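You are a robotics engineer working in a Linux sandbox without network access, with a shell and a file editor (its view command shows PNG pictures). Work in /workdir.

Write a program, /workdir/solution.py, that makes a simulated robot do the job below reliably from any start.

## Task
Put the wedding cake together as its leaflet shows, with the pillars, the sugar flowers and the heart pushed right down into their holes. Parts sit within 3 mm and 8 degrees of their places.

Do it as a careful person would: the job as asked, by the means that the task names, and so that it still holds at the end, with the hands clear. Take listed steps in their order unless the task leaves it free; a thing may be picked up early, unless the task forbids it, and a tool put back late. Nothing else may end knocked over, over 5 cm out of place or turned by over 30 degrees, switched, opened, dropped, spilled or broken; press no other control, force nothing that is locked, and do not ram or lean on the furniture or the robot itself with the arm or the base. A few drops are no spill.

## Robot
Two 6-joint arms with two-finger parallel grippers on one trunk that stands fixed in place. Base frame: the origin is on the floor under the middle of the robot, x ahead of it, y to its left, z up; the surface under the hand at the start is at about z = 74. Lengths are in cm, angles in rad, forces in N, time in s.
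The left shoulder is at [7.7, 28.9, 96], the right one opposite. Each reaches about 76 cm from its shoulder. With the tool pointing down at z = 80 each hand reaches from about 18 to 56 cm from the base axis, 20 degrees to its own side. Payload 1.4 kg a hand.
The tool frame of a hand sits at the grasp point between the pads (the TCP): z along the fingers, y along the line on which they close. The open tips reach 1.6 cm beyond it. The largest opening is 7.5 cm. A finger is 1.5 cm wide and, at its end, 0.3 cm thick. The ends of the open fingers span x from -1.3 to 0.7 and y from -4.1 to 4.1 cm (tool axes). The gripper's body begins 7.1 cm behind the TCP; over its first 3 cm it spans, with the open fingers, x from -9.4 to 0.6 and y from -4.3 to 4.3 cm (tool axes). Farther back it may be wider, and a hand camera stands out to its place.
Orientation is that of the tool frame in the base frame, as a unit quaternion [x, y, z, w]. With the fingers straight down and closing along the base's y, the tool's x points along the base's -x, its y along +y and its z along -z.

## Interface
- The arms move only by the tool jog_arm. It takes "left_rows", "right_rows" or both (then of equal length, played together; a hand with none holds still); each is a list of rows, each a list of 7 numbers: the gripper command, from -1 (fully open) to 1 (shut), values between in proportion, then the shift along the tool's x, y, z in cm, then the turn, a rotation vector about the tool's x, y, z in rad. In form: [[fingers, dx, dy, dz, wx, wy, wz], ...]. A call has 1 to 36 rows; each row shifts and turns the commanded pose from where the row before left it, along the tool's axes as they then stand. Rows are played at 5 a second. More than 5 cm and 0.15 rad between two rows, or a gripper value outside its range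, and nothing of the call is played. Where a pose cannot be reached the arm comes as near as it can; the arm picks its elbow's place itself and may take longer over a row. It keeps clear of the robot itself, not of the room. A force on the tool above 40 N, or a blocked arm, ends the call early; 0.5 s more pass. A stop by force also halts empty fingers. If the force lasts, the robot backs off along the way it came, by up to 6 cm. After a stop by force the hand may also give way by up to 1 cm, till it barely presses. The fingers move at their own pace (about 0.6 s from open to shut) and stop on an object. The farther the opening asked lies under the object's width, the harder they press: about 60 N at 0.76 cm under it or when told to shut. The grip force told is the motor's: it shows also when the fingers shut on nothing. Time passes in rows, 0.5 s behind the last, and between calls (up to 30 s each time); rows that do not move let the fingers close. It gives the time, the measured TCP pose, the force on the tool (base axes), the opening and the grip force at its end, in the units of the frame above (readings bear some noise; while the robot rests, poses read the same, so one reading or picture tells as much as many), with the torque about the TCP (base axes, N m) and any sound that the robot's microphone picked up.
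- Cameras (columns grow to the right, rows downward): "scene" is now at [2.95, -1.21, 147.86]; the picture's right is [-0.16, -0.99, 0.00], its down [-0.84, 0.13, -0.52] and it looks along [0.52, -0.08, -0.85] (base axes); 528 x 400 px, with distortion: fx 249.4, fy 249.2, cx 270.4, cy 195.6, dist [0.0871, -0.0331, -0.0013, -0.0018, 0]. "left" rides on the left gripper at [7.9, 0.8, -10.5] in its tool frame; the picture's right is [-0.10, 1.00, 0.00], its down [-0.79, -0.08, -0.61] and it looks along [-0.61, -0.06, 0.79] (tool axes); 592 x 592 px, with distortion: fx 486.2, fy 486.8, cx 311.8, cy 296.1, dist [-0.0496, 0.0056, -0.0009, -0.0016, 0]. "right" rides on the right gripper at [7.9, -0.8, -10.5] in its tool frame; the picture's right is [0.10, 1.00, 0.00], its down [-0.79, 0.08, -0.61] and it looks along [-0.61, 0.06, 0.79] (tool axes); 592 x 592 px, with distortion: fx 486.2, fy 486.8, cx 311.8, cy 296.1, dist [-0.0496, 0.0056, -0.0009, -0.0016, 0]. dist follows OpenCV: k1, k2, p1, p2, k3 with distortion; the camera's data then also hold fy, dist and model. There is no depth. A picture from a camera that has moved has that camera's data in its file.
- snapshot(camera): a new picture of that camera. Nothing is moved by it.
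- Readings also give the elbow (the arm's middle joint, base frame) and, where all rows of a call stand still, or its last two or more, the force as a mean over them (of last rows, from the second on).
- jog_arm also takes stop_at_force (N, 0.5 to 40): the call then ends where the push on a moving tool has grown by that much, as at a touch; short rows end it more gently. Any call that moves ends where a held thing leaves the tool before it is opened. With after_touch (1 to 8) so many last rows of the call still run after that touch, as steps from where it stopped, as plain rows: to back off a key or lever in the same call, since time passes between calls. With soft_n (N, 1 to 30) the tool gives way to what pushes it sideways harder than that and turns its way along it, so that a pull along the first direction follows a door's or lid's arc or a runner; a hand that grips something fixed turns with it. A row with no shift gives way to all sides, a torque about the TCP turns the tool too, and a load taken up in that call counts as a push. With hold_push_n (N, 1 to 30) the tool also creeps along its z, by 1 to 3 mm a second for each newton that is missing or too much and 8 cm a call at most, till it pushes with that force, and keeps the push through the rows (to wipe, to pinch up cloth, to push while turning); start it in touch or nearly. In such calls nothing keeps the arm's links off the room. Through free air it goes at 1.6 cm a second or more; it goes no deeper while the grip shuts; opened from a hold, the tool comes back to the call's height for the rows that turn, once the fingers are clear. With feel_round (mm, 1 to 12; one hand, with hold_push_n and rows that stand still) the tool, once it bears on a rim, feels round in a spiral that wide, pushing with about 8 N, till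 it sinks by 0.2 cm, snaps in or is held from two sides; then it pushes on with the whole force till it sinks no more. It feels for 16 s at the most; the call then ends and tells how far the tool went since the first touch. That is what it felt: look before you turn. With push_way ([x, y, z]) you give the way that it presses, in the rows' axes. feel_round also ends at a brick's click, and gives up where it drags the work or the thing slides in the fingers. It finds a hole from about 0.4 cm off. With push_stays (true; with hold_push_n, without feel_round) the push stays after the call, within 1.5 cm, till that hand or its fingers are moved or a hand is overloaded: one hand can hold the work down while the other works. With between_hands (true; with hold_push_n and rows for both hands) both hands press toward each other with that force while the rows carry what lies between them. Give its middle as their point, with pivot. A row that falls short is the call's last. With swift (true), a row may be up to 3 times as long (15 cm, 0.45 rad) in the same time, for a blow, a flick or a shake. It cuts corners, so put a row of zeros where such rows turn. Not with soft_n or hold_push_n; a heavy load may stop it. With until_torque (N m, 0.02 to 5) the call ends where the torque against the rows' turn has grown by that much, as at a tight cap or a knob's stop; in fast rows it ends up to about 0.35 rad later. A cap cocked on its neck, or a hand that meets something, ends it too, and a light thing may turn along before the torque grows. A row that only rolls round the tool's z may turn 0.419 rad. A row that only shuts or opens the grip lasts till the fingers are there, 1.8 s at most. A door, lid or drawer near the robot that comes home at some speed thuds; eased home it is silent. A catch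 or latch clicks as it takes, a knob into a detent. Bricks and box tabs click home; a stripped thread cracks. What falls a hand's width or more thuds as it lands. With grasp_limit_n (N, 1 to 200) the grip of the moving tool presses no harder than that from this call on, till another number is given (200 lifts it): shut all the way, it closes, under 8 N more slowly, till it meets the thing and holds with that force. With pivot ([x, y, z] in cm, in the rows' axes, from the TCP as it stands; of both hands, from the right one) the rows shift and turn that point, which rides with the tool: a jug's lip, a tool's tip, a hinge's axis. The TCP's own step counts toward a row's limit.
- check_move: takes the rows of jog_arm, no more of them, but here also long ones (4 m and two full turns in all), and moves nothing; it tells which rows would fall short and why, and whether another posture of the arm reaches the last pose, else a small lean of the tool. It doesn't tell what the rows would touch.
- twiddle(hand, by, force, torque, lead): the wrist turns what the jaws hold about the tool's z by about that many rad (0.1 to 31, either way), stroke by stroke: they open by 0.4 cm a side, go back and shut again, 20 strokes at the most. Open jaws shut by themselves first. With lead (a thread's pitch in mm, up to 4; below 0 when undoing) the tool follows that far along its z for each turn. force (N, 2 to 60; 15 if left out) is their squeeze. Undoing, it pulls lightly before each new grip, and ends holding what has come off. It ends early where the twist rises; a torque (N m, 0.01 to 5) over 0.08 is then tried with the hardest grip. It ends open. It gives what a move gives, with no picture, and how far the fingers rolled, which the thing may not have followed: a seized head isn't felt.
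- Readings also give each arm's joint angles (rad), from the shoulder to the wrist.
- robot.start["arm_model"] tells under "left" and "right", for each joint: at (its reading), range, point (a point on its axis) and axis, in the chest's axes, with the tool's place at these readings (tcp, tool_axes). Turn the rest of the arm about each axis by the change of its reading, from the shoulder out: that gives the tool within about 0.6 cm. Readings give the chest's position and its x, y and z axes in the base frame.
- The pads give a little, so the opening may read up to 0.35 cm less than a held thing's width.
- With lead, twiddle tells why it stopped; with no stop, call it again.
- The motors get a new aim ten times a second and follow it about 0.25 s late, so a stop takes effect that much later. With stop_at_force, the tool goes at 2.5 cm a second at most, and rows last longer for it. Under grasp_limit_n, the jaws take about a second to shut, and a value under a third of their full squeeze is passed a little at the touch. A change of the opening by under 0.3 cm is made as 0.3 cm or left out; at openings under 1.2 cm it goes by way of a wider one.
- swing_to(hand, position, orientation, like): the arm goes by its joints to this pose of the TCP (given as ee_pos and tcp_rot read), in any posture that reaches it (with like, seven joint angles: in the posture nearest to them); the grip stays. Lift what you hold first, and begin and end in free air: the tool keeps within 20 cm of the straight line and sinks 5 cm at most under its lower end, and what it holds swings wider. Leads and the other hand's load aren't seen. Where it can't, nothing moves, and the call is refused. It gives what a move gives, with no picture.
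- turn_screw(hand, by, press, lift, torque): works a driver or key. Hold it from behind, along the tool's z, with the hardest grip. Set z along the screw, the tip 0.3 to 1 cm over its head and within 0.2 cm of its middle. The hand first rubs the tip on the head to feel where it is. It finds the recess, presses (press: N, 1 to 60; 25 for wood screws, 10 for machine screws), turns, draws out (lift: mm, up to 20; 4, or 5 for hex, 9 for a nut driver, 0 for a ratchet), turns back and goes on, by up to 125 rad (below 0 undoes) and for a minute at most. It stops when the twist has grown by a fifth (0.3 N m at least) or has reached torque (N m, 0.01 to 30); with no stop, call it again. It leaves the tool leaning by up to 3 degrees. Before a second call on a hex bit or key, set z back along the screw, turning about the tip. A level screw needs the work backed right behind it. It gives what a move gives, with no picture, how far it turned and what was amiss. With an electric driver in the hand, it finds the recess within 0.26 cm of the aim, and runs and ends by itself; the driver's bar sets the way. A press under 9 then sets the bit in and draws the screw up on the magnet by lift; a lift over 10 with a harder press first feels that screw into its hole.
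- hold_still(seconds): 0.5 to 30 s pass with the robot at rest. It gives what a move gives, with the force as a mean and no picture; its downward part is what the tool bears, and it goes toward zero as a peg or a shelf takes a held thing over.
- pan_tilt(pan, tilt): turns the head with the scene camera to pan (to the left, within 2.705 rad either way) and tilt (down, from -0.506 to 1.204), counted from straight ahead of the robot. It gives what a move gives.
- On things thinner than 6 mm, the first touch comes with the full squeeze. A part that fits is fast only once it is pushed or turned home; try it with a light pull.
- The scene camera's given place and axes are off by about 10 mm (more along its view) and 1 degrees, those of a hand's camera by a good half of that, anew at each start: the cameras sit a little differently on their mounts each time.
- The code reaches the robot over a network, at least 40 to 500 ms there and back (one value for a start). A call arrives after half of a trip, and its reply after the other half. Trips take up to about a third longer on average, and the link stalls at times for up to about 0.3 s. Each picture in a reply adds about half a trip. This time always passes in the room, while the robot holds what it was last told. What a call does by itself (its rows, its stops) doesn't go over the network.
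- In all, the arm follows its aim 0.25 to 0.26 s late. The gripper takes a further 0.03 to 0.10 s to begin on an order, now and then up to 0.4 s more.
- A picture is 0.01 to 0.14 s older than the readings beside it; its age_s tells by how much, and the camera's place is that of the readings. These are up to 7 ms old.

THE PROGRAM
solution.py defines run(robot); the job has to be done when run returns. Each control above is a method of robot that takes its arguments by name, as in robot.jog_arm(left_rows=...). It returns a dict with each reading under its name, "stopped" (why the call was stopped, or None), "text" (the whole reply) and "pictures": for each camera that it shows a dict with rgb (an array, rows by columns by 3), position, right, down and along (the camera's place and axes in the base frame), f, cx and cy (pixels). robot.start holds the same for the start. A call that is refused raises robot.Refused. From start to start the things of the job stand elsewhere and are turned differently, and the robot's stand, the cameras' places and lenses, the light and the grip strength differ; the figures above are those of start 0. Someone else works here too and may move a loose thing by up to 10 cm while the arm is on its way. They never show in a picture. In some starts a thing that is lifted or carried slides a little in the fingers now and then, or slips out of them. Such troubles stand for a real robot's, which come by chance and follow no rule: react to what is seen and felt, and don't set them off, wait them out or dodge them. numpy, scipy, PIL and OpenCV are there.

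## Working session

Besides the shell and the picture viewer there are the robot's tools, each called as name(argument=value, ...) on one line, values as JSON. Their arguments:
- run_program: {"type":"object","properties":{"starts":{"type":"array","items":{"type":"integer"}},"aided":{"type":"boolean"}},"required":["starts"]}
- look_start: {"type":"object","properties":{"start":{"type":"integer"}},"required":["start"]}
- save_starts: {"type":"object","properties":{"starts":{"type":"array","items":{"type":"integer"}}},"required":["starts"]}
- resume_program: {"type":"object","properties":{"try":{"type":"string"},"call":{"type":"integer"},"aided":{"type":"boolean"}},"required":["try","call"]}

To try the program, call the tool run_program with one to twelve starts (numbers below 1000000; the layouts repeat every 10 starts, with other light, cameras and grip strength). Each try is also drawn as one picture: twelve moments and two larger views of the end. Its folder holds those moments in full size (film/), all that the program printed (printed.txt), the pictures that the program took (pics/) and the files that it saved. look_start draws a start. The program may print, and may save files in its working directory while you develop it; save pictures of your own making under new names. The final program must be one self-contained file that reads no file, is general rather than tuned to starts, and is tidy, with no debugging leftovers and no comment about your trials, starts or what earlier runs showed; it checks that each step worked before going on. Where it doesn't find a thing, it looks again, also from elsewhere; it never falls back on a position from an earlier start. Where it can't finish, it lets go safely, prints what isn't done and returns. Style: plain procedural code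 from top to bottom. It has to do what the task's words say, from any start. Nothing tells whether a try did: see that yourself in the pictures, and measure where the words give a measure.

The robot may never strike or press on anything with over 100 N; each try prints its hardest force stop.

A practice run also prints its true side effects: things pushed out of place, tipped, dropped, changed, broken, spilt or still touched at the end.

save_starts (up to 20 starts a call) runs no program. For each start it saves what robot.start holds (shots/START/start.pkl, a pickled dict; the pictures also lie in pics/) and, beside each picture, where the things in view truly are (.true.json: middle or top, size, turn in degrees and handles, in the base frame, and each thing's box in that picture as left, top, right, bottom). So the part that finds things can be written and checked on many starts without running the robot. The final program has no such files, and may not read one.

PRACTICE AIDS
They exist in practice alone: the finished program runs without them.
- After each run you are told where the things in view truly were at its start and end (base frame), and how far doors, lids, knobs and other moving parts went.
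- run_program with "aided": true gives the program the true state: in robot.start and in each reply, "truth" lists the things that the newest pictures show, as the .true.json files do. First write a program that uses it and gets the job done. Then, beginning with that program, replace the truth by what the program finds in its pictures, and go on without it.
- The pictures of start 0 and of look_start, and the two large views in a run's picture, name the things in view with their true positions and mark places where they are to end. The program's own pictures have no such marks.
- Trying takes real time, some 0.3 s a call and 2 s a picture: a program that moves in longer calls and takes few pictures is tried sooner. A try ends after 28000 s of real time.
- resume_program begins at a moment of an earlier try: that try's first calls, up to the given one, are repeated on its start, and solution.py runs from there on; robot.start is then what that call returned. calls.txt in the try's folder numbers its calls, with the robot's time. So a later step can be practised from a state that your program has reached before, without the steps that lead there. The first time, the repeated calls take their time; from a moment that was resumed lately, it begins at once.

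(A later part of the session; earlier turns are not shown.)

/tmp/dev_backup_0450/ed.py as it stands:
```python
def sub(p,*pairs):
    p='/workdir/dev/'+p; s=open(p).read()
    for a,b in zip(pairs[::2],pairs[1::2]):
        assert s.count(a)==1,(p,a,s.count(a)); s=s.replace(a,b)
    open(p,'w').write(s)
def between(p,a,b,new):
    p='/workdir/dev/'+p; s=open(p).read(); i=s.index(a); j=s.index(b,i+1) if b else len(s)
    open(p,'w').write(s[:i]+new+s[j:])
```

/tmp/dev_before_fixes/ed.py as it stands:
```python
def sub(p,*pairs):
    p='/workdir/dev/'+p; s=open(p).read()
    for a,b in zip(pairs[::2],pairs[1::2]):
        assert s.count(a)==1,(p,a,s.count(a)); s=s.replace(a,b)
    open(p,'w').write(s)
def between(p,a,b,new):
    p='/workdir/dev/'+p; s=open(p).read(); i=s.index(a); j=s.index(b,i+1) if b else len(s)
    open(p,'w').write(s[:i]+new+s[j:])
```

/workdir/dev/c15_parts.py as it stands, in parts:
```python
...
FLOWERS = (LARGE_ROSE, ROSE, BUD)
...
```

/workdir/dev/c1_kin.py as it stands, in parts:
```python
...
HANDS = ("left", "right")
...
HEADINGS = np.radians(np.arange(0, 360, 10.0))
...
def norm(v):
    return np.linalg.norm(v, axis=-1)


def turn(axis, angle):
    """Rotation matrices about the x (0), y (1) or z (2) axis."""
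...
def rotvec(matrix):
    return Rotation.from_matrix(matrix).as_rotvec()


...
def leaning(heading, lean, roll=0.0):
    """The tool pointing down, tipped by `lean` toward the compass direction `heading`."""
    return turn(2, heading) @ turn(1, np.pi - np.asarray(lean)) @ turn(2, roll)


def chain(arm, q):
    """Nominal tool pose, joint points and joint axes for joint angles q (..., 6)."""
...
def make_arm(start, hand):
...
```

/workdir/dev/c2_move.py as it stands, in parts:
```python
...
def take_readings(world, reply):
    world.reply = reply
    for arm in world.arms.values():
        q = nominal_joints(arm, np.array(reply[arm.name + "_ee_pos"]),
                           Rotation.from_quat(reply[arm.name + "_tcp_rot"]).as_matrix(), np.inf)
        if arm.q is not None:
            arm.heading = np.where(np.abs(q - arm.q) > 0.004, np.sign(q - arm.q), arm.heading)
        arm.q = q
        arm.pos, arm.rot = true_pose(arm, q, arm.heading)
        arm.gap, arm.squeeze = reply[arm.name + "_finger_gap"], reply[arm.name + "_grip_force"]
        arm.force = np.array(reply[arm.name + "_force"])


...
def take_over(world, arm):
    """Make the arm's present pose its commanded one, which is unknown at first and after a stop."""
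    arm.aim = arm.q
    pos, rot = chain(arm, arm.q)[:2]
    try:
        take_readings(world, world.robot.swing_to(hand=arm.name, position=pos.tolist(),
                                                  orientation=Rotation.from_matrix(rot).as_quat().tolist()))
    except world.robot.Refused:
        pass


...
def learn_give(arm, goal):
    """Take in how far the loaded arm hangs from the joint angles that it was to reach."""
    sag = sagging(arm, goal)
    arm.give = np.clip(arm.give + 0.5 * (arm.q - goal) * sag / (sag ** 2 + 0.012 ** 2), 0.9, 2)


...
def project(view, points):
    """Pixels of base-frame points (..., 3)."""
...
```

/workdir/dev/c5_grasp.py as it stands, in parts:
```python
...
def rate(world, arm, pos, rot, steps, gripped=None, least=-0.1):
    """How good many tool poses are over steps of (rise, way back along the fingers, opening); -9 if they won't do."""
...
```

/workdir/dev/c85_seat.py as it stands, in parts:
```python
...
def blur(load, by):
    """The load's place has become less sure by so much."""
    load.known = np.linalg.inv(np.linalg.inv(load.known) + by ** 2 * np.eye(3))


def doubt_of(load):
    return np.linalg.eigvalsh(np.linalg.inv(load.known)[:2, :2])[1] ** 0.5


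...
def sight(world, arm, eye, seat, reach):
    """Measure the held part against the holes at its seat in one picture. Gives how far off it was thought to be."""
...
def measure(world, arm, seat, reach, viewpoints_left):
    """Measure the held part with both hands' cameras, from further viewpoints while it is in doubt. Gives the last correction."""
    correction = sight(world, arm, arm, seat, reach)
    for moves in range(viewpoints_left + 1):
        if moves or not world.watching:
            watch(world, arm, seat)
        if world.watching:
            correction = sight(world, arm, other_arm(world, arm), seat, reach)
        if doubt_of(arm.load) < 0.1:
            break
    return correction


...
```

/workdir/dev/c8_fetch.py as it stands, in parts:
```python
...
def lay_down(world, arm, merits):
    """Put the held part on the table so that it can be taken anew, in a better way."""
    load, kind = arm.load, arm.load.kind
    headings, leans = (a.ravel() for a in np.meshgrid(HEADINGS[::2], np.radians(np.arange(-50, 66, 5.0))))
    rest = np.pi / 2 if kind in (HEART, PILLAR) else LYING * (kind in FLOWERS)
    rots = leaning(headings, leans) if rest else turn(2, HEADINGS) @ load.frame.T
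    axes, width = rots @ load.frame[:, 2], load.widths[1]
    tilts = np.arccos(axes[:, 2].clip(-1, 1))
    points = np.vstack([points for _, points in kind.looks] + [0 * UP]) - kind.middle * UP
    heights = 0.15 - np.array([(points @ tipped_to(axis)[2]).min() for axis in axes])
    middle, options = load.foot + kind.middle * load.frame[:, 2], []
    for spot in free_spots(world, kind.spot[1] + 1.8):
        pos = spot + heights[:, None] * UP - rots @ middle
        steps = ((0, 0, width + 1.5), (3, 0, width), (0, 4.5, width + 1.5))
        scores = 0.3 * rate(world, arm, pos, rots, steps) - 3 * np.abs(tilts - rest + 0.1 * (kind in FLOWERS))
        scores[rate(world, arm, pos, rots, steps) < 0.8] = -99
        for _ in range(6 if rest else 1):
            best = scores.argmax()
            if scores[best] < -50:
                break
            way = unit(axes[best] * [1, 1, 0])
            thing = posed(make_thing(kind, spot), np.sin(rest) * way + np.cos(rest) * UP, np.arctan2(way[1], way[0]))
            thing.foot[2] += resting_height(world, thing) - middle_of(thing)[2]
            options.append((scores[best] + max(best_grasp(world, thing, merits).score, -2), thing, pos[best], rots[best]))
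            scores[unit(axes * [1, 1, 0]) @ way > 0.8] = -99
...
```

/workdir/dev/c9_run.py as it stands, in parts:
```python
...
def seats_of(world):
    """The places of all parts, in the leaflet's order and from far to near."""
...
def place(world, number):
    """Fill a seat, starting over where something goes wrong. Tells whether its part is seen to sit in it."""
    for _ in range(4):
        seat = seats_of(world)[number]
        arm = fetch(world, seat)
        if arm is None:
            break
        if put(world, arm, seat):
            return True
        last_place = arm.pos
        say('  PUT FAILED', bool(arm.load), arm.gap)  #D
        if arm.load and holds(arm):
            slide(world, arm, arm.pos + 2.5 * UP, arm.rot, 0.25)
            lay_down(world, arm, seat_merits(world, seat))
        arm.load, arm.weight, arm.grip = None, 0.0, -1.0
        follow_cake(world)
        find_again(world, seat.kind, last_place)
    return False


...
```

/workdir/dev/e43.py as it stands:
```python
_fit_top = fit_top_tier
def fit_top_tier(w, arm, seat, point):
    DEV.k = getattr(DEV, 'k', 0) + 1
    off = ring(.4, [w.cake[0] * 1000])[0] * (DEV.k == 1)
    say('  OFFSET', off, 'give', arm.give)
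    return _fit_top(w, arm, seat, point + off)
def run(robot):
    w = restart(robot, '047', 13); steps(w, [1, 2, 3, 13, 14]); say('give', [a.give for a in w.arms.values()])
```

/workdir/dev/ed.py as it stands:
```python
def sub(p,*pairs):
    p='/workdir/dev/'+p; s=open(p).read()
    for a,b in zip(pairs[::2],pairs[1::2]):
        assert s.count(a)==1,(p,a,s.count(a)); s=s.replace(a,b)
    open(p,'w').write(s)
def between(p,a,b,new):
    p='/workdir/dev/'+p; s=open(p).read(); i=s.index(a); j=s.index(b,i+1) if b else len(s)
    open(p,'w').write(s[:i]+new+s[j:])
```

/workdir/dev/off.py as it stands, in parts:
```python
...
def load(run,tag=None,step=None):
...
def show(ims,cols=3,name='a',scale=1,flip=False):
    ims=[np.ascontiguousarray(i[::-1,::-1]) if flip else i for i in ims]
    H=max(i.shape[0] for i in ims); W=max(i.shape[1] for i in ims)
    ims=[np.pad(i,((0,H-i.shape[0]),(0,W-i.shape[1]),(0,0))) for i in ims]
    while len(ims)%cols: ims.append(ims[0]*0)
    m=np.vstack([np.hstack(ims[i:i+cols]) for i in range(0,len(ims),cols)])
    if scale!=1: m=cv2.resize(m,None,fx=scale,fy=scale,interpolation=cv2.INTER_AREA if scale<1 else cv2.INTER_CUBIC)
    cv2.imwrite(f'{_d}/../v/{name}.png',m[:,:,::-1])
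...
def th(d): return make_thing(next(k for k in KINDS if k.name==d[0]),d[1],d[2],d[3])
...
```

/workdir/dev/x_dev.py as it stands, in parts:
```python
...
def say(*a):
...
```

```bash
cd /workdir; python3 - <<'E'
exec(open('/workdir/dev/ed.py').read())
sub('c8_fetch.py','''    rots = leaning(headings, leans) if rest else turn(2, HEADINGS) @ load.frame.T
''','''    rots = np.vstack([leaning(headings, leans), turn(2, HEADINGS) @ load.frame.T])
''','''        steps = ((0, 0, width + 1.5), (3, 0, width), (0, 4.5, width + 1.5))
        scores = 0.3 * rate(world, arm, pos, rots, steps) - 3 * np.abs(tilts - rest + 0.1 * (kind in FLOWERS))
        scores[rate(world, arm, pos, rots, steps) < 0.8] = -99
''','''        room = rate(world, arm, pos, rots, ((0, 0, width + 1.5), (3, 0, width), (0, 4.5, width + 1.5)))
        scores = np.where(room < 0.8, -99, 0.3 * room - 3 * np.abs(tilts - rest + 0.1 * (kind in FLOWERS)))
''')
E
dev/sm 052; dev/st 052_start60 12 '' 40 | cut -c1-150
```

```text
052_start60  0:igLig+ 6:ig-+ 8:igLig+ 9:iigLig+ 10:igLig+ 11:igLig+ 12:igigigigLig+ 14:iig+ 15:ig!-+ 19: | last 19 call 1263 t 2824.20 cpu 154.37
052_start61  0:igLig+ 8:ig------PLFig-+ 10:iiigLig+ 11:igLigLig+ 12:iFigLig+ 13:ig!PFig+ 19: | last 19 call 1371 t 2688.90 cpu 174.11
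052_start62  5:igiFig+ 10:igLig+ 11:igLiig+ 12:igLig+ 19: | last 19 call 1040 t 1928.10 cpu 137.99
052_start63  1:ig---+ 12:igLig+ 13:ig-+ 14:ig+! 16:iFig+ 17:iigLiiiiiigLig+ 18:ig+!BPFiFiFiFiFiFiFiFiFiFiF=FAIL | last 18 call 1249 t 2156.50 cpu 154.50
052_start64  0:iiFig+ 4:ig-+ 9:igPLFig+ 10:iigLig+ 12:igLiigLiig+ 13:ig-------PLFi!g-!-PFiFFiFFFFiFFiFF=FAIL | last 13 call 955 t 1824.90 cpu 109.75
052_start65  0:igLig+ 6:i!!!!!!ig+ 10:igLig+ 11:igLiFigLig+ 12:igLig+ 13:ig-+ 16:i!giFiiigLiFigigLigLig+ 17:igLig+ 18:ig------+ 19: | last 19 call 1505 t 2809.60 cpu 227.17
052_start66  6:ig-+ 8:iig---+ 9:iiiig-+ 10:ig-+ 11:igigig-+ 12:iiigLig+ 13:ig-+ 14:ig-PFiFiFiFiFiFiFiFiFiFiF=FAIL | last 14 call 1218 t 2110.90 cpu 145.49
052_start67  1:iiig+ 3:Fiig+ 12:iigLig+ 13:ig-------PLFig+ 19: | last 19 call 1349 t 2537.00 cpu 166.77
052_start68  7:iig+ 9:ig!!!!-+ 11:iFig+ 12:igLiig+ 15:ig-+ 19: | last 19 call 1050 t 2084.70 cpu 132.37
052_start69  6:iiFig+ 11:iiigLigLig+ 12:igLig+ 15:ig----!---PLFiFig+ 16:iFigLig+ 17:igLig--PLFig+ 18:ig+!BgPFiiiiiiiiii=FAIL | last 18 call 1409 t 3177.80 cpu 202.01
=== CHECKPOINT 12 call 791 t 1819.50 cpu 110.39
  inspect right (rose [57.87 -32.49 78.21] [-.21 -.35 -.91] 0.00 0.36) was [56.85 -33.99 75.66] (T [.33 -.30 -.10] tilt 140 yaw 170.00)
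  plan 2.89 2 right2s t 1843.80
  last look [-.02 -.16 .08] 0.45 1.00
  last look [.07 .10 .07] 0.43 1.00
  at grip [.06 .07 -.08] [.90 -.30 -1.10]
  lifted gap 0.00 10.60 lean -2.34 pinch [-.16 -.00 .95] (T [.26 -.34 -.20] tilt 140 yaw 170.00)
  inspect right (rose [57.82 -32.41 78.13] [-.18 -.42 -.89] 0.00 0.38) was [57.22 -33.72 75.29] (T [.33 -.22 -.07] tilt 140 yaw 170.00)
  plan 2.14 2 right2s t 1888.20
  last look [.08 -.24 -.05] 0.42 1.00
  last look [-.11 .28 .07] 0.44 1.00
  at grip [-.02 .07 -.05] [1.10 .50 -.60]
  lifted gap 0.00 0.00 lean -2.11 pinch [-.12 -.00 .96] (T [.41 -.35 -.06] tilt 139 yaw 166.00)
  inspect right (rose [57.60 -31.88 77.91] [-.14 -.55 -.82] 0.00 0.39) was [57.17 -33.77 75.17] (T [.44 -.35 -.01] tilt 139 yaw 165.00)
  plan 0.89 2 right2s t 1933.50
  last look [.04 -.03 -.04] 0.48 1.00
  last look [.00 .00 .01] 0.50 1.00
  at grip [.08 .08 .12] [-3.70 1.40 -.50]
  lifted gap 0.00 3.40 lean -1.69 pinch [.03 .00 1.02] (T [-.37 1.29 .03] tilt 139 yaw 148.00)
  back off right 1.74 [1.92 2.25 2.81 3.35 3.39 3.58]
  inspect right (rose [56.52 -30.25 77.57] [-.07 -.70 -.71] 0.00 0.60) was [57.18 -33.76 75.13] (T [-.12 .25 .09] tilt 139 yaw 146.00)
  plan 2.23 2 right2s t 1977.00
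  last look [.04 .02 -.02] 0.40 1.00
  last look [.02 -.01 .01] 0.36 0.96
  at grip [.02 .05 -.05] [.10 -.10 .40]
  lifted gap 0.39 35.70 lean 2.59 pinch [-.17 -.00 .96] (T [-.09 .24 .12] tilt 139 yaw 147.00)
  lay down (rose [35.80 -.13 74.23] [.16 .92 .36] 1.40 0.00) score 2.30 tilt 98.32 n 41 [.18 .15 .33]
  inspect left (rose [35.99 -.49 75.51] [.10 .99 -.04] 0.00 0.69) was [36.34 2.95 75.45] (T [.23 -.25 -.12] tilt 87 yaw -7.00)
  plan 2.92 0 left t 2042.70
  last look [.03 .03 .00] 0.76 1.00
  last look [-.03 .07 -.01] 0.73 1.00
  at grip [-.03 -.07 .00] [.30 -.50 .50]
  lifted gap 2.69 34.70 lean 1.05 pinch [-.21 -.00 .96] (T [.04 -.31 -.13] tilt 87 yaw -6.00)
  over (1.55 -39.94) t 2075.60
   aim 0 miss [.53 .05 .00] twist [-.01 .09 .00] doubt 0.04 (T [.07 .02 -.03] tilt 5 yaw -88.00)
   aim 1 miss [.07 .20 .00] twist [-.00 -.02 .00] doubt 0.03 (T [-.02 -.04 -.06] tilt 2 yaw -88.00)
   aim 2 miss [-.13 -.08 .00] twist [.00 -.04 .00] doubt 0.03 (T [.02 .03 -.02] tilt 3 yaw -89.00)
   aim 3 miss [.05 .07 .00] twist [-.01 -.04 .00] doubt 0.03 (T [-.03 .09 -.06] tilt 2 yaw -88.00)
  probe [-.16 .11 -1.50] [-.50 .20 -.10] (T [.02 .02 .00] tilt 2 yaw -88.00)
  push [-.09 -.02 .04] [-2.30 1.00 2.70] 2.69 (T [.11 -.04 .00] tilt 3 yaw -88.00)
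```

```bash
cd /workdir; X='^    sight|^    turn|^  watch|^FETCH|quality|holes|last look|at grip|   aim [1-9]'; dev/st 052_start61 8 "$X" 26 | cut -c1-130; dev/st 052_start65 18 "$X" 28 | cut -c1-130
```

```text
=== CHECKPOINT 8 call 437 t 898.20 cpu 53.49
  inspect right (rose [31.65 -42.24 74.11] [.00 .00 1.00] 0.00 0.65) was [31.83 -42.28 77.37] (T [.37 .19 -.11] tilt 1 yaw 49.00)
  plan 3.89 0 right t 917.70
  lifted gap 2.67 36.30 lean 0.52 pinch [-.17 -.00 1.00] (T [.13 .15 -.37] tilt 1 yaw 49.00)
  over (1.76 29.08) t 939.60
   aim 0 miss [-1.04 -.79 .61] twist [-.02 -.27 .00] doubt 0.04 (T [.74 .84 -.43] tilt 2 yaw 128.00)
  TRY 0 [.07 .18 .81] out 2.67 t 970.60
   aim 0 miss [.73 3.87 1.14] twist [-.18 .28 .00] doubt 0.06 (T [1.61 -1.57 -1.82] tilt 37 yaw 123.00)
  TRY 1 [1.29 -.78 1.13] out 2.65 t 1031.90
   aim 0 miss [1.16 -.08 .01] twist [.04 .15 .00] doubt 0.04 (T [.34 -1.64 -2.79] tilt 25 yaw 131.00)
  TRY 2 [1.33 -1.01 .56] out 2.65 t 1075.30
   aim 0 miss [-.50 -2.23 .57] twist [.11 .18 .00] doubt 0.03 (T [2.15 -.20 -3.22] tilt 26 yaw 127.00)
  TRY 3 [-.11 -1.97 1.97] out 2.62 t 1092.90
   aim 0 miss [1.80 .09 .34] twist [-.29 -.05 .00] doubt 0.06 (T [.55 .02 -3.45] tilt 31 yaw 125.00)
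  TRY 4 [.79 .05 1.35] out 2.62 t 1125.80
  back off left 0.07 [.91 1.78 2.66 3.56 4.48 5.40]
   aim 0 miss [.43 .12 .00] twist [-.22 .31 -.00] doubt 0.04 (T [2.09 -.07 -3.13] tilt 20 yaw 125.00)
  TRY 5 [.84 .11 1.09] out 2.62 t 1154.10
  over False t 1158.80
  PUT FAILED True 2.62
  lay down (rose [32.23 4.41 74.23] [-.45 .82 .36] 2.07 0.00) score 1.72 tilt 26.18 n 17 [-.10 .86 2.46]
  back off right -0.95 [-.29 .32 .93 1.53 2.16 2.90]
  follow cake [.16 .08 .00] 0.51 8
  FIND AGAIN rose [54.65 -.63 84.49] 0
  inspect right (rose [33.73 5.44 75.31] [-.77 .64 .02] 0.00 0.60) was [30.73 7.15 75.45] (T [.18 -.21 -.05] tilt 87 yaw 59.00)
  plan 2.47 0 right t 1217.00
=== CHECKPOINT 18 call 1282 t 2512.60 cpu 207.49
  inspect right (heart [39.49 -35.38 75.64] [.00 .00 1.00] 0.00 0.76) was [39.34 -35.36 79.78] (T [.25 .02 -.04] tilt 0 yaw -91.00
  plan 4.25 0 right t 2534.20
  lifted gap 4.08 27.50 lean 0.52 pinch [-.23 .00 .99] (T [.27 .02 .01] tilt 3 yaw -91.00)
  over (2.09 -0.45) t 2557.60
   aim 0 miss [-.07 -.20 1.25] twist [-.04 .01 .00] doubt 0.03 (T [-.06 .04 -.04] tilt 2 yaw -91.00)
  probe [.20 -.46 .01] [-2.00 -.30 -1.20] (T [.39 .07 -.13] tilt 14 yaw -95.00)
  TRY 0 [.20 -.46 .01] out 4.08 t 2604.00
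   aim 0 miss [.36 -.37 .84] twist [-.05 .02 .01] doubt 0.05 (T [.15 .02 -.14] tilt 2 yaw -91.00)
  probe [-.03 -.38 -.07] [-2.80 -1.50 -1.30] (T [.19 -.03 -.06] tilt 22 yaw -97.00)
  TRY 1 [-.03 -.38 -.07] out 4.08 t 2648.10
  over (2.10 1.32) t 2654.60
   aim 0 miss [-.17 -.30 1.27] twist [-.06 .01 .01] doubt 0.04 (T [.14 .03 -.06] tilt 2 yaw -91.00)
  probe [-.05 -.30 -.03] [-1.80 -.20 -.90] (T [.07 .11 -.05] tilt 17 yaw -94.00)
  TRY 2 [-.05 -.30 -.03] out 4.08 t 2697.80
   aim 0 miss [.03 -.16 .84] twist [-.02 -.01 .01] doubt 0.08 (T [.09 .09 -.24] tilt 1 yaw -91.00)
  probe [-.09 -.01 -.48] [-.70 1.00 .80] (T [.05 .05 -.12] tilt 4 yaw -91.00)
  TRY 3 [-.09 -.01 -.48] out 4.06 t 2723.20
   aim 0 miss [.03 -.12 .61] twist [-.06 -.03 .01] doubt 0.03 (T [-.09 .14 -.20] tilt 1 yaw -91.00)
  probe [-.29 .00 -.12] [.90 1.50 2.70] (T [-.16 -.01 -.07] tilt 3 yaw -91.00)
  TRY 4 [-.29 .00 -.12] out 4.06 t 2754.10
   aim 0 miss [-.02 -.36 .50] twist [-.00 -.03 .01] doubt 0.03 (T [-.13 .00 -.10] tilt 2 yaw -91.00)
  probe [-.01 -.25 -.17] [-.70 -.10 .20] (T [-.14 .03 -.03] tilt 1 yaw -91.00)
  TRY 5 [-.01 -.25 -.17] out 4.06 t 2773.90
   aim 0 miss [-.03 -.27 1.38] twist [-.03 .02 .01] doubt 0.08 (T [.01 .05 -.18] tilt 4 yaw -91.00)
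  probe [-.22 .05 -.77] [-1.40 -1.30 -1.50] (T [.04 .08 -.13] tilt 1 yaw -91.00)
  push [-.10 .02 .02] [.50 .30 1.30] 4.06 (T [.00 -.10 -.10] tilt 2 yaw -91.00)
  TRY 6 [-.10 .02 -1.58] IN 4.06 t 2805.50
```

```bash
cd /workdir; dev/st 052_start61 8 'quality|holes|last look|at grip|FETCH' 24 | cut -c1-160 | tail -19;  dev/st 052_start65 18 'quality|holes|last look|at grip|FETCH|sight|watch' 30 | cut -c1-130 | tail -26
```

```text
    sight r [-.02 -.09 -.08] 0.31 moved [.00 -.12 -.10] tip [.37 .05 1.61] axis [-.00 .00 1.00]
  watch ([-.16 -.90 -.40] 29.67 1.34) t 948.60
    sight l [-.08 -.01 .05] 0.21 moved [-1.36 .21 .13] tip [-.78 -.63 2.01] axis [.27 -.02 .96]
   aim 0 miss [-1.04 -.79 .61] twist [-.02 -.27 .00] doubt 0.04 (T [.74 .84 -.43] tilt 2 yaw 128.00)
    sight r [.03 -.13 -.08] 0.21 moved [.22 .00 .46] tip [.60 .04 1.50] axis [-.08 .14 .99]
    sight l [-.08 -.01 .05] 0.17 moved [-1.54 .17 .30] tip [-.85 -.71 1.89] axis [.26 .10 .96]
   aim 1 miss [-1.09 -.90 .49] twist [.11 -.26 .00] doubt 0.05 (T [1.53 1.34 -.90] tilt 17 yaw 127.00)
    sight r [.08 -.16 -.04] 0.13 moved [.04 -.01 .24] tip [.26 -.08 1.28] axis [-.08 .16 .98]
    sight l [-.08 -.01 .05] 0.16 moved [-.39 -.11 .45] tip [-.19 -.33 1.48] axis [.12 .13 .98]
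   aim 2 miss [-.44 -.52 .08] twist [.13 -.12 -.00] doubt 0.05 (T [1.79 1.40 -.84] tilt 32 yaw 123.00)
    sight r None 0.15 moved [-.07 .14 -.08] tip [.10 .35 1.21] axis [.00 .01 1.00]
    sight l [-.08 -.01 .05] 0.11 moved [-.13 -.15 .41] tip [-.02 .21 1.59] axis [-.03 .01 1.00]
   aim 3 miss [-.26 .02 .19] twist [.01 .03 -.00] doubt 0.20 (T [2.03 1.62 -.79] tilt 40 yaw 121.00)
    sight hidden
    sight l [-.08 -.01 .05] 0.15 moved [.59 -.21 .27] tip [.76 -.15 1.37] axis [-.08 .02 1.00]
   aim 4 miss [.52 -.34 .00] twist [.02 .08 .00] doubt 0.30 (T [1.67 1.65 -1.06] tilt 40 yaw 120.00)
    sight hidden
    sight l [-.08 -.01 .05] 0.12 moved [-.14 .06 -.08] tip [.07 .18 .81] axis [-.03 .02 1.00]
   aim 5 miss [-.08 .06 .00] twist [.02 .03 .00] doubt 0.46 (T [1.66 1.73 -1.01] tilt 38 yaw 123.00)
  over (2.09 -0.45) t 2557.60
   aim 0 miss [-.07 -.20 1.25] twist [-.04 .01 .00] doubt 0.03 (T [-.06 .04 -.04] tilt 2 yaw -91.00)
   aim 1 miss [-.11 -.13 .20] twist [-.07 -.04 .01] doubt 0.09 (T [.02 .02 -.19] tilt 3 yaw -92.00)
   aim 2 miss [.09 -.29 .32] twist [-.01 -.02 .01] doubt 0.03 (T [-.13 .01 -.12] tilt 0 yaw -91.00)
   aim 3 miss [-.04 -.13 .00] twist [-.05 -.07 .01] doubt 0.03 (T [-.02 -.04 -.19] tilt 3 yaw -92.00)
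   aim 4 miss [.01 -.49 1.06] twist [-.00 .09 .00] doubt 0.03 (T [.10 -.08 -.05] tilt 3 yaw -91.00)
   aim 5 miss [-.13 -.06 .00] twist [-.05 .02 .00] doubt 0.03 (T [.09 -.01 -.11] tilt 4 yaw -91.00)
   aim 6 miss [-.09 -.20 .02] twist [-.09 -.02 .01] doubt 0.03 (T [.17 -.04 -.11] tilt 6 yaw -92.00)
   aim 7 miss [-.13 -.24 .09] twist [-.14 -.04 .02] doubt 0.03 (T [.45 .02 -.26] tilt 9 yaw -92.00)
  probe [.20 -.46 .01] [-2.00 -.30 -1.20] (T [.39 .07 -.13] tilt 14 yaw -95.00)
  TRY 0 [.20 -.46 .01] out 4.08 t 2604.00
   aim 0 miss [.36 -.37 .84] twist [-.05 .02 .01] doubt 0.05 (T [.15 .02 -.14] tilt 2 yaw -91.00)
   aim 1 miss [.04 -.14 .00] twist [-.04 -.01 -.00] doubt 0.04 (T [.13 .03 -.17] tilt 3 yaw -91.00)
   aim 2 miss [.06 -.11 .04] twist [-.09 -.04 .01] doubt 0.04 (T [.15 .05 -.23] tilt 7 yaw -91.00)
   aim 3 miss [.02 -.38 .61] twist [.01 -.01 .01] doubt 0.04 (T [.09 -.05 -.21] tilt 2 yaw -91.00)
   aim 4 miss [.08 -.13 .00] twist [-.01 -.05 .01] doubt 0.04 (T [.07 -.06 -.20] tilt 4 yaw -92.00)
   aim 5 miss [-.06 -.20 .00] twist [-.07 -.09 .01] doubt 0.04 (T [.01 -.03 -.15] tilt 8 yaw -92.00)
   aim 6 miss [.10 -.21 .00] twist [-.14 -.11 .03] doubt 0.04 (T [.12 -.02 -.12] tilt 11 yaw -93.00)
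   aim 7 miss [.00 -.26 .00] twist [-.19 -.15 .04] doubt 0.04 (T [.12 .06 -.20] tilt 15 yaw -94.00)
  probe [-.03 -.38 -.07] [-2.80 -1.50 -1.30] (T [.19 -.03 -.06] tilt 22 yaw -97.00)
  TRY 1 [-.03 -.38 -.07] out 4.08 t 2648.10
  over (2.10 1.32) t 2654.60
   aim 0 miss [-.17 -.30 1.27] twist [-.06 .01 .01] doubt 0.04 (T [.14 .03 -.06] tilt 2 yaw -91.00)
   aim 1 miss [.17 -.50 .45] twist [-.00 -.00 .01] doubt 0.03 (T [.15 .06 -.15] tilt 1 yaw -91.00)
   aim 2 miss [.01 -.17 .00] twist [-.04 -.07 .01] doubt 0.03 (T [.05 .07 -.23] tilt 4 yaw -91.00)
   aim 3 miss [.13 -.39 .52] twist [-.01 .02 .01] doubt 0.03 (T [.04 .08 -.12] tilt 1 yaw -91.00)
```

```bash
cd /workdir; grep -n "^def " dev/off.py | tail -8; dev/o <<'E'
V=load('052_start61','sight',8)[:8]
ims=[]
for v in V:
    im=v.rgb.copy(); g=th(v.guess)
    for p,c in ((g.foot,(0,0,255)),(v.fit[0],(0,255,0))):
        cv2.circle(im,tuple(int(x) for x in project(v,p)),3,c,1)
    x,y=project(v,g.foot).astype(int); im=np.pad(im,((150,150),(150,150),(0,0)))
    ims.append(im[y+150-110:y+150+110,x+150-110:x+150+110])
show(ims,4,scale=1.4)
E
```

```text
64:def overlay(v,things,im=None,col=(0,255,255)):
70:def layout(i):
76:def plan_picture(w,S=5):
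91:def th(d): return make_thing(next(k for k in KINDS if k.name==d[0]),d[1],d[2],d[3])
92:def crop(v,p,half=3.,size=240,im=None):
96:def mark(im,M,v,pts,col,line=False):
101:def sights(V,size=200):
109:def fits(V,size=200):
```

View /workdir/v/a.png

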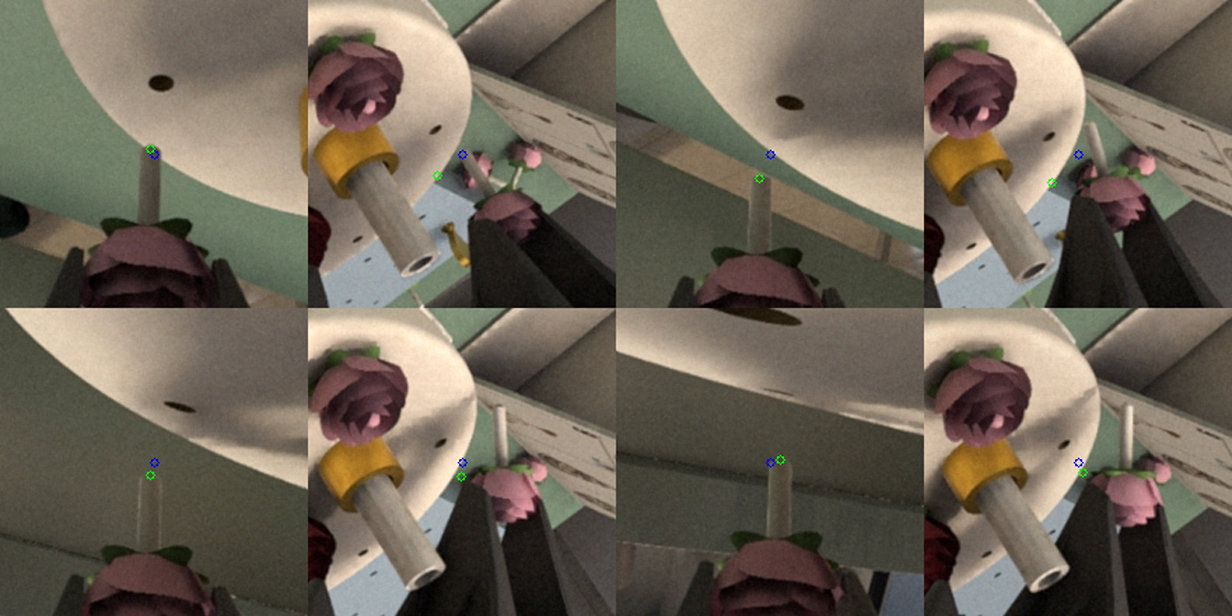

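```bash
cd /workdir; dev/o <<'E'
G,N=pickle.load(open('runs/052_start65/glides.pkl','rb'))
N=[n for n in N if n[-1]==18]
np.set_printoptions(precision=3)
print(len(N))
for n in N[14:30]: print(n[0][0],n[1],'w',n[2][[1,3,4]],'got',n[3])
print(N[20][4:7])
E
dev/st 052_start65 18 'quality|holes|last look|at grip|FETCH' 60 | cut -c1-130 | sed -n '36,50p'
```

```text
76
r [0.68  0.278 0.984 1.368 0.274 0.71 ] w [ 0.009 -0.    -0.004] got [-0.014 -0.003  0.005 -0.003 -0.023  0.   ]
r [0.666 0.275 0.99  1.365 0.251 0.71 ] w [ 0.01  -0.007 -0.005] got [-0.01  -0.001  0.008 -0.009 -0.018 -0.002]
r [0.655 0.274 0.998 1.355 0.233 0.708] w [ 0.    -0.005 -0.007] got [-0.01  -0.007  0.003 -0.009 -0.022  0.   ]
r [0.645 0.267 1.001 1.346 0.211 0.709] w [ 0.01   0.002 -0.005] got [-0.011  0.003 -0.001  0.004 -0.016 -0.   ]
r [0.634 0.269 1.    1.35  0.196 0.709] w [ 0.012 -0.008 -0.005] got [-0.011 -0.     0.005 -0.008 -0.023 -0.001]
r [0.623 0.269 1.005 1.342 0.173 0.708] w [ 0.009 -0.005 -0.004] got [-0.011  0.001  0.001 -0.    -0.017  0.002]
r [0.612 0.271 1.005 1.342 0.156 0.709] w [ 0.008 -0.004 -0.009] got [-0.013 -0.001  0.002 -0.002 -0.024 -0.   ]
r [0.703 0.327 0.883 1.445 0.332 0.701] w [ 0.027  0.006 -0.024] got [-0.009  0.019  0.003  0.002 -0.033 -0.002]
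r [0.693 0.346 0.886 1.447 0.299 0.699] w [ 0.    -0.003 -0.006] got [-0.011 -0.007  0.    -0.005 -0.021 -0.001]
r [0.682 0.34  0.886 1.442 0.278 0.698] w [ 0.009  0.    -0.006] got [-0.011 -0.001  0.006 -0.001 -0.02   0.001]
r [0.672 0.339 0.892 1.441 0.258 0.699] w [ 0.    -0.004 -0.007] got [-0.012  0.001 -0.004  0.003 -0.025  0.   ]
r [0.708 0.349 0.857 1.477 0.332 0.711] w [ 0.023 -0.005 -0.014] got [-0.007  0.018  0.005 -0.008 -0.023  0.   ]
r [0.701 0.367 0.862 1.469 0.309 0.712] w [ 0.    -0.003  0.003] got [-0.009 -0.001 -0.001  0.    -0.005 -0.002]
r [0.692 0.366 0.861 1.469 0.304 0.71 ] w [ 0.    -0.003 -0.009] got [-0.009 -0.006  0.004 -0.004 -0.022 -0.001]
r [0.683 0.36  0.865 1.465 0.282 0.709] w [ 0.    -0.001 -0.007] got [-0.012 -0.001  0.002 -0.003 -0.024 -0.001]
r [0.671 0.359 0.867 1.462 0.258 0.708] w [ 0.     0.    -0.007] got [-0.013 -0.004 -0.002  0.003 -0.022  0.   ]
(array([0.006, 0.046, 0.012, 0.011, 0.006, 0.012]), array([0.013, 0.026, 0.012, 0.011, 0.023, 0.016]), array([-0.007, -0.003,  0.01 ,  0.004, -0.016, -0.007]))
   aim 0 miss [.36 -.37 .84] twist [-.05 .02 .01] doubt 0.05 (T [.15 .02 -.14] tilt 2 yaw -91.00)
    sight r [-.03 .03 -.03] 0.20 moved [-.00 -.11 -.02] tip [-.10 -.23 1.28] axis [.01 -.04 1.00]
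    sight l [-.11 -.18 .12] 0.13 moved [.02 .01 .01] tip [-.07 -.23 1.28] axis [.01 -.04 1.00]
   aim 1 miss [.04 -.14 .00] twist [-.04 -.01 -.00] doubt 0.04 (T [.13 .03 -.17] tilt 3 yaw -91.00)
    sight r [.03 .05 .04] 0.20 moved [.06 .02 .07] tip [-.09 -.21 1.39] axis [.05 -.08 1.00]
    sight l [-.11 -.18 .12] 0.13 moved [.06 -.01 .13] tip [-.06 -.20 1.44] axis [.04 -.09 1.00]
   aim 2 miss [.06 -.11 .04] twist [-.09 -.04 .01] doubt 0.04 (T [.15 .05 -.23] tilt 7 yaw -91.00)
    sight r [-.03 .11 -.01] 0.18 moved [-.07 .05 -.07] tip [-.11 -.49 1.97] axis [-.01 -.01 1.00]
    sight l [-.11 -.18 .12] 0.12 moved [.02 -.01 .06] tip [-.12 -.49 2.01] axis [.01 .01 1.00]
   aim 3 miss [.02 -.38 .61] twist [.01 -.01 .01] doubt 0.04 (T [.09 -.05 -.21] tilt 2 yaw -91.00)
    sight r [.01 .09 .02] 0.19 moved [.02 -.02 .02] tip [-.09 -.23 1.25] axis [.05 -.02 1.00]
    sight l [-.11 -.18 .12] 0.13 moved [.05 .07 -.04] tip [-.02 -.21 1.21] axis [.05 -.01 1.00]
   aim 4 miss [.08 -.13 .00] twist [-.01 -.05 .01] doubt 0.04 (T [.07 -.06 -.20] tilt 4 yaw -92.00)
    sight r [.00 .09 .02] 0.19 moved [-.01 -.02 -.01] tip [-.14 -.27 1.24] axis [.09 -.07 .99]
    sight l [-.11 -.18 .12] 0.13 moved [-.01 -.03 .03] tip [-.17 -.28 1.27] axis [.09 -.07 .99]
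```

```bash
cd /workdir; grep -n '!!\|CHECKPOINT' runs/052_start65/log.txt | grep -B1 '!!' | cut -c1-260; dev/o <<'E'
np.set_printoptions(precision=0)
for s in range(60,70):
    G,N=pickle.load(open('runs/052_start%d/glides.pkl'%s,'rb'))
    for h in HANDS:
        g=[x for x in G if x[0]==h]; n=len(g)
        print(s,h[0],n,' '.join(str((1000*np.mean([x[9]-x[6] for x in g[a:a+n//4]],0)).round().astype(int)) for a in range(0,4*(n//4),n//4)))
E
```

```text
173:=== CHECKPOINT 6 call 361 t 682.50 cpu 51.12
178:!! jog_arm 706.80 None ["right hand out of reach, approached as far as the arm can: row 3 (row 3: the arm would meet the robot's body; short by 0.4 cm and 0.0 rad)"]
180:!! jog_arm 708.70 None ["right hand out of reach, approached as far as the arm can: row 1 (row 1: the arm would meet the robot's body; short by 0.3 cm and 0.0 rad)"]
181:!! jog_arm 710.40 None ["right hand out of reach, approached as far as the arm can: row 1 (row 1: the arm would meet the robot's body; short by 3.4 cm and 0.087 rad)"]
182:!! jog_arm 712.10 None ["right hand out of reach, approached as far as the arm can: row 1 (row 1: the arm would meet the robot's body; short by 3.6 cm and 0.087 rad)"]
183:!! jog_arm 713.80 None ["right hand out of reach, approached as far as the arm can: row 1 (row 1: the arm would meet the robot's body; short by 3.6 cm and 0.087 rad)"]
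184:!! jog_arm 715.40 None ["right hand out of reach, approached as far as the arm can: row 1 (row 1: the arm would meet the robot's body; short by 3.7 cm and 0.087 rad)"]
--
543:=== CHECKPOINT 16 call 983 t 1856.80 cpu 139.13
550:!! jog_arm 1888.90 stopped in row 1 (right hand): the held thing left the tool; the commanded pose is now the ['stopped in row 1 (right hand): the held thing left the tool; the commanded pose is now the measured one']
60 l 208 [ 0  5 -2  2 -1  0] [ 1  8 -6  7  1 -1] [-1  9 -7  4  1 -4] [-1 12 -9 10  0 -3]
60 r 259 [-1  2  4  0  0 -3] [-3  8  0 -2 -1 -4] [-3 17 -7 -2  0 -6] [-4 11  2 -6 -3 -9]
61 l 270 [ 1  5 -4  5  1  2] [ 2  7 -7  8  3  2] [ 6  7 -1  2  5  5] [ 3  2  6 -1  1  1]
61 r 259 [0 2 2 2 0 1] [ 0  2  1 -3  7  0] [-2 -1  6  0  1  0] [ 1  0  9 -6  1  0]
62 l 182 [-1  3  3  0  0 -1] [-3  0 -7 17 -2 -1] [-2  1  3  4 -3 -2] [-3  3 -3 10 -4 -2]
62 r 238 [0 1 5 1 1 0] [ 0 -3 13 -3  1  2] [-1 -5 13 -1  1  0] [-4 -5 16 -4  2 -3]
63 l 228 [-1  6 -4  4  0 -1] [ 0 10 -4  1  0 -3] [ 2  6  9 -7  0 -2] [ 4  7 -2  2  8  4]
63 r 246 [ 1 -2  6  2  2  1] [ 3 -2  3  3  2  4] [ 5  4  5 -4  1  4] [ 4  0  5 -4 -1  4]
64 l 202 [ 0 -2 10 -2  1  0] [  1  -6  21 -10   1   0] [  4 -12  24 -13   1  -1] [  7  -9  23 -11   1   5]
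64 r 163 [ 0  6 -3  5  1  0] [ 0  2 -2  7  4  0] [-1 -3  3  9  5  0] [-1 -1  0 12  4  3]
65 l 242 [-1  4  2  2  0  2] [ 0  2 -1  5  1  5] [2 3 8 1 3 8] [  3  -8  24 -10   5   8]
65 r 314 [ 0  2 -1  3  1  2] [-2  4  8 -4  0 -2] [-5  1  7  2 -4 -8] [-15 -20  16  -3 -24  -4]
66 l 224 [-1  2  0  5  1  0] [ 0 -4 -3 12  0  2] [2 2 0 6 1 3] [ 5  4 -2  8  0  6]
66 r 217 [0 4 2 2 1 0] [ 0  6 -1  2  2 -1] [-3  2  1  3  2 -2] [-6  7 -1  0  1 -5]
67 l 217 [-1 -3  9  0  2 -2] [-2 -4  7  3  1 -5] [ 0  7  1  6  4 -2] [ 0 12 -5  8  2 -2]
67 r 290 [1 0 3 1 1 2] [-1  0  4  0  1  0] [ 1 -1  5  2  4  3] [ 1 -1 10 -2  3  3]
68 l 198 [-1  3  2  2 -1 -1] [-3 -3  5  5 -2 -2] [-6  0  5 -3 -5 -6] [-5 -1 11 -7 -6 -4]
68 r 209 [ 0  3  1  1  0 -1] [-1  8 -5  2 -2  0] [ 0  3 -2  4 -1  0] [ 0  6  0 -2  0 -1]
69 l 261 [-1  5  0  2 -1  1] [ 0  7  0  1 -2  4] [ 4  8  7 -7 -2  6] [ 5  8 -5  7  2 11]
69 r 292 [2 5 0 1 1 1] [ 2 12 -7  2  0  1] [ 0  7  3 -4  1 -3] [-1  0  7 -4  0 -1]
```

```bash
cd /workdir; sed -n '200,203p' runs/052_start64/calls.txt | cut -c1-400; ls runs/052_start64 | head -30; dev/o <<'E'
np.set_printoptions(precision=2)
for s,h in ((64,'left'),(65,'right'),(65,'left')):
    G,N=pickle.load(open('runs/052_start%d/glides.pkl'%s,'rb'))
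    g=[x for x in G if x[0]==h]; arm=make_arm(_st,h)
    D=[]
    for x in g:
        (p,r),(p2,r2)=chain(arm,x[3])[:2],chain(arm,x[3]+x[9]-x[6])[:2]
        D.append(np.r_[p2-p,100*rotvec(r2@r.T)])
    D=np.array(D); print(s,h)
    for a in range(0,len(D)-24,25): print('  ',np.median(D[a:a+25],0))
E
```

```text
200 383.6 s jog_arm
201 383.8 s snapshot
202 389.2 s jog_arm
203 389.4 s snapshot
calls.txt
film
film.png
glides.pkl
log.pkl
log.txt
pics
printed.txt
solution.py
w0.pkl
w1.pkl
w10.pkl
w11.pkl
w12.pkl
w13.pkl
w2.pkl
w3.pkl
w4.pkl
w5.pkl
w6.pkl
w7.pkl
w8.pkl
w9.pkl
64 left
   [-0.13  0.02 -0.24  0.23  0.57  0.15]
   [-0.25  0.01 -0.26 -0.18  0.81 -0.08]
   [-0.27  0.12 -0.34  0.06  0.51  0.11]
   [-0.23  0.1  -0.27  0.14  0.52  0.12]
   [-0.27  0.21 -0.23  0.13  0.31  0.28]
   [-0.17  0.34 -0.14 -0.2  -0.04  0.66]
   [-0.27  0.34 -0.21  0.02  0.14  0.38]
   [-0.38  0.34 -0.19 -0.33  0.38  0.37]
65 right
   [-0.03  0.01 -0.1  -0.05  0.23 -0.09]
   [-0.06  0.01 -0.1  -0.26  0.35 -0.14]
   [-0.06 -0.03 -0.09 -0.13  0.46 -0.27]
   [-0.14 -0.07 -0.28 -0.2   0.57 -0.11]
   [-0.16 -0.08 -0.29  0.04  0.57 -0.22]
   [-0.3  -0.13 -0.26  0.07  0.82  0.08]
   [-0.26 -0.19 -0.22 -0.18  0.52  0.21]
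   [-0.27 -0.17 -0.32 -0.21  0.54  0.21]
   [-0.22 -0.18 -0.16  0.71  0.84  0.27]
   [-0.18 -0.21 -0.28  2.64  0.88  0.58]
   [-0.43 -0.29  0.62  2.16  1.09  0.49]
   [-0.29 -0.6   0.25  2.24  1.07  0.25]
65 left
   [-0.05  0.06 -0.17  0.4   0.63 -0.19]
   [-0.12  0.05 -0.2   0.19  0.47 -0.21]
   [-0.13  0.07 -0.13  0.41  0.42 -0.31]
   [-0.07  0.04 -0.12  0.35  0.75 -0.47]
   [-0.09  0.15 -0.14  0.13  0.62 -0.65]
   [-0.19  0.16 -0.36  0.5   0.66 -0.6 ]
   [-0.17  0.24 -0.37  0.5   0.64 -0.57]
   [-0.29  0.25 -0.23 -0.13  0.39 -0.57]
   [-0.37  0.27 -0.31 -0.03  0.65 -0.7 ]
```

```bash
cd /workdir; python3 - <<'E'
exec(open('/workdir/dev/ed.py').read())
sub('c2_move.py','0.012 ** 2), 0.9, 2)','0.02 ** 2), 0.9, 2)',
'"""Make the arm\'s present pose its commanded one, which is unknown at first and after a stop."""','"""Make the arm\'s present pose its commanded one, which is unknown at first and after a stop, and drifts over time."""')
sub('c9_run.py','''        seat = seats_of(world)[number]
''','''        for arm in world.arms.values():
            take_over(world, arm)
        seat = seats_of(world)[number]
''')
sub('c2_move.py','''    except world.robot.Refused:
        pass
''','''    except world.robot.Refused as e:  #D
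        say('!! swing refused', str(e)[:150])  #D
    except world.robot.Refused:
        pass
''')
sub('c85_seat.py','''        if doubt_of(arm.load) < 0.1:
            break
    return correction''','''        if correction > 0.8 and moves < viewpoints_left:
            reach = 1.0
            blur(arm.load, 0.6)
            sight(world, arm, arm, seat, reach)
        elif doubt_of(arm.load) < 0.1:
            break
    return correction''','from further viewpoints while it is in doubt. Gives the last correction."""','''from further viewpoints while it is in doubt or seems far off.

    Gives the last correction.
    """''')
E
grep -h "sight [lr]" runs/052*/log.txt | python3 -c "
import sys,re,numpy as np
m=[np.linalg.norm([float(x) for x in re.search(r'moved \[(.*?)\]',l).group(1).split()]) for l in sys.stdin]
print(len(m),[(t,int(np.sum(np.array(m)>t))) for t in (.4,.6,.8,1)])"
sed -i 's/    w = restart(robot, .047., 13); steps/    DEV.budget = 430; w = restart(robot, "047", 13); steps/' dev/e43.py; tail -2 dev/e43.py; ./mk dev/e43.py
```

```text
1967 [(0.4, 286), (0.6, 148), (0.8, 86), (1, 59)]
def run(robot):
    DEV.budget = 430; w = restart(robot, "047", 13); steps(w, [1, 2, 3, 13, 14]); say('give', [a.give for a in w.arms.values()])
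```

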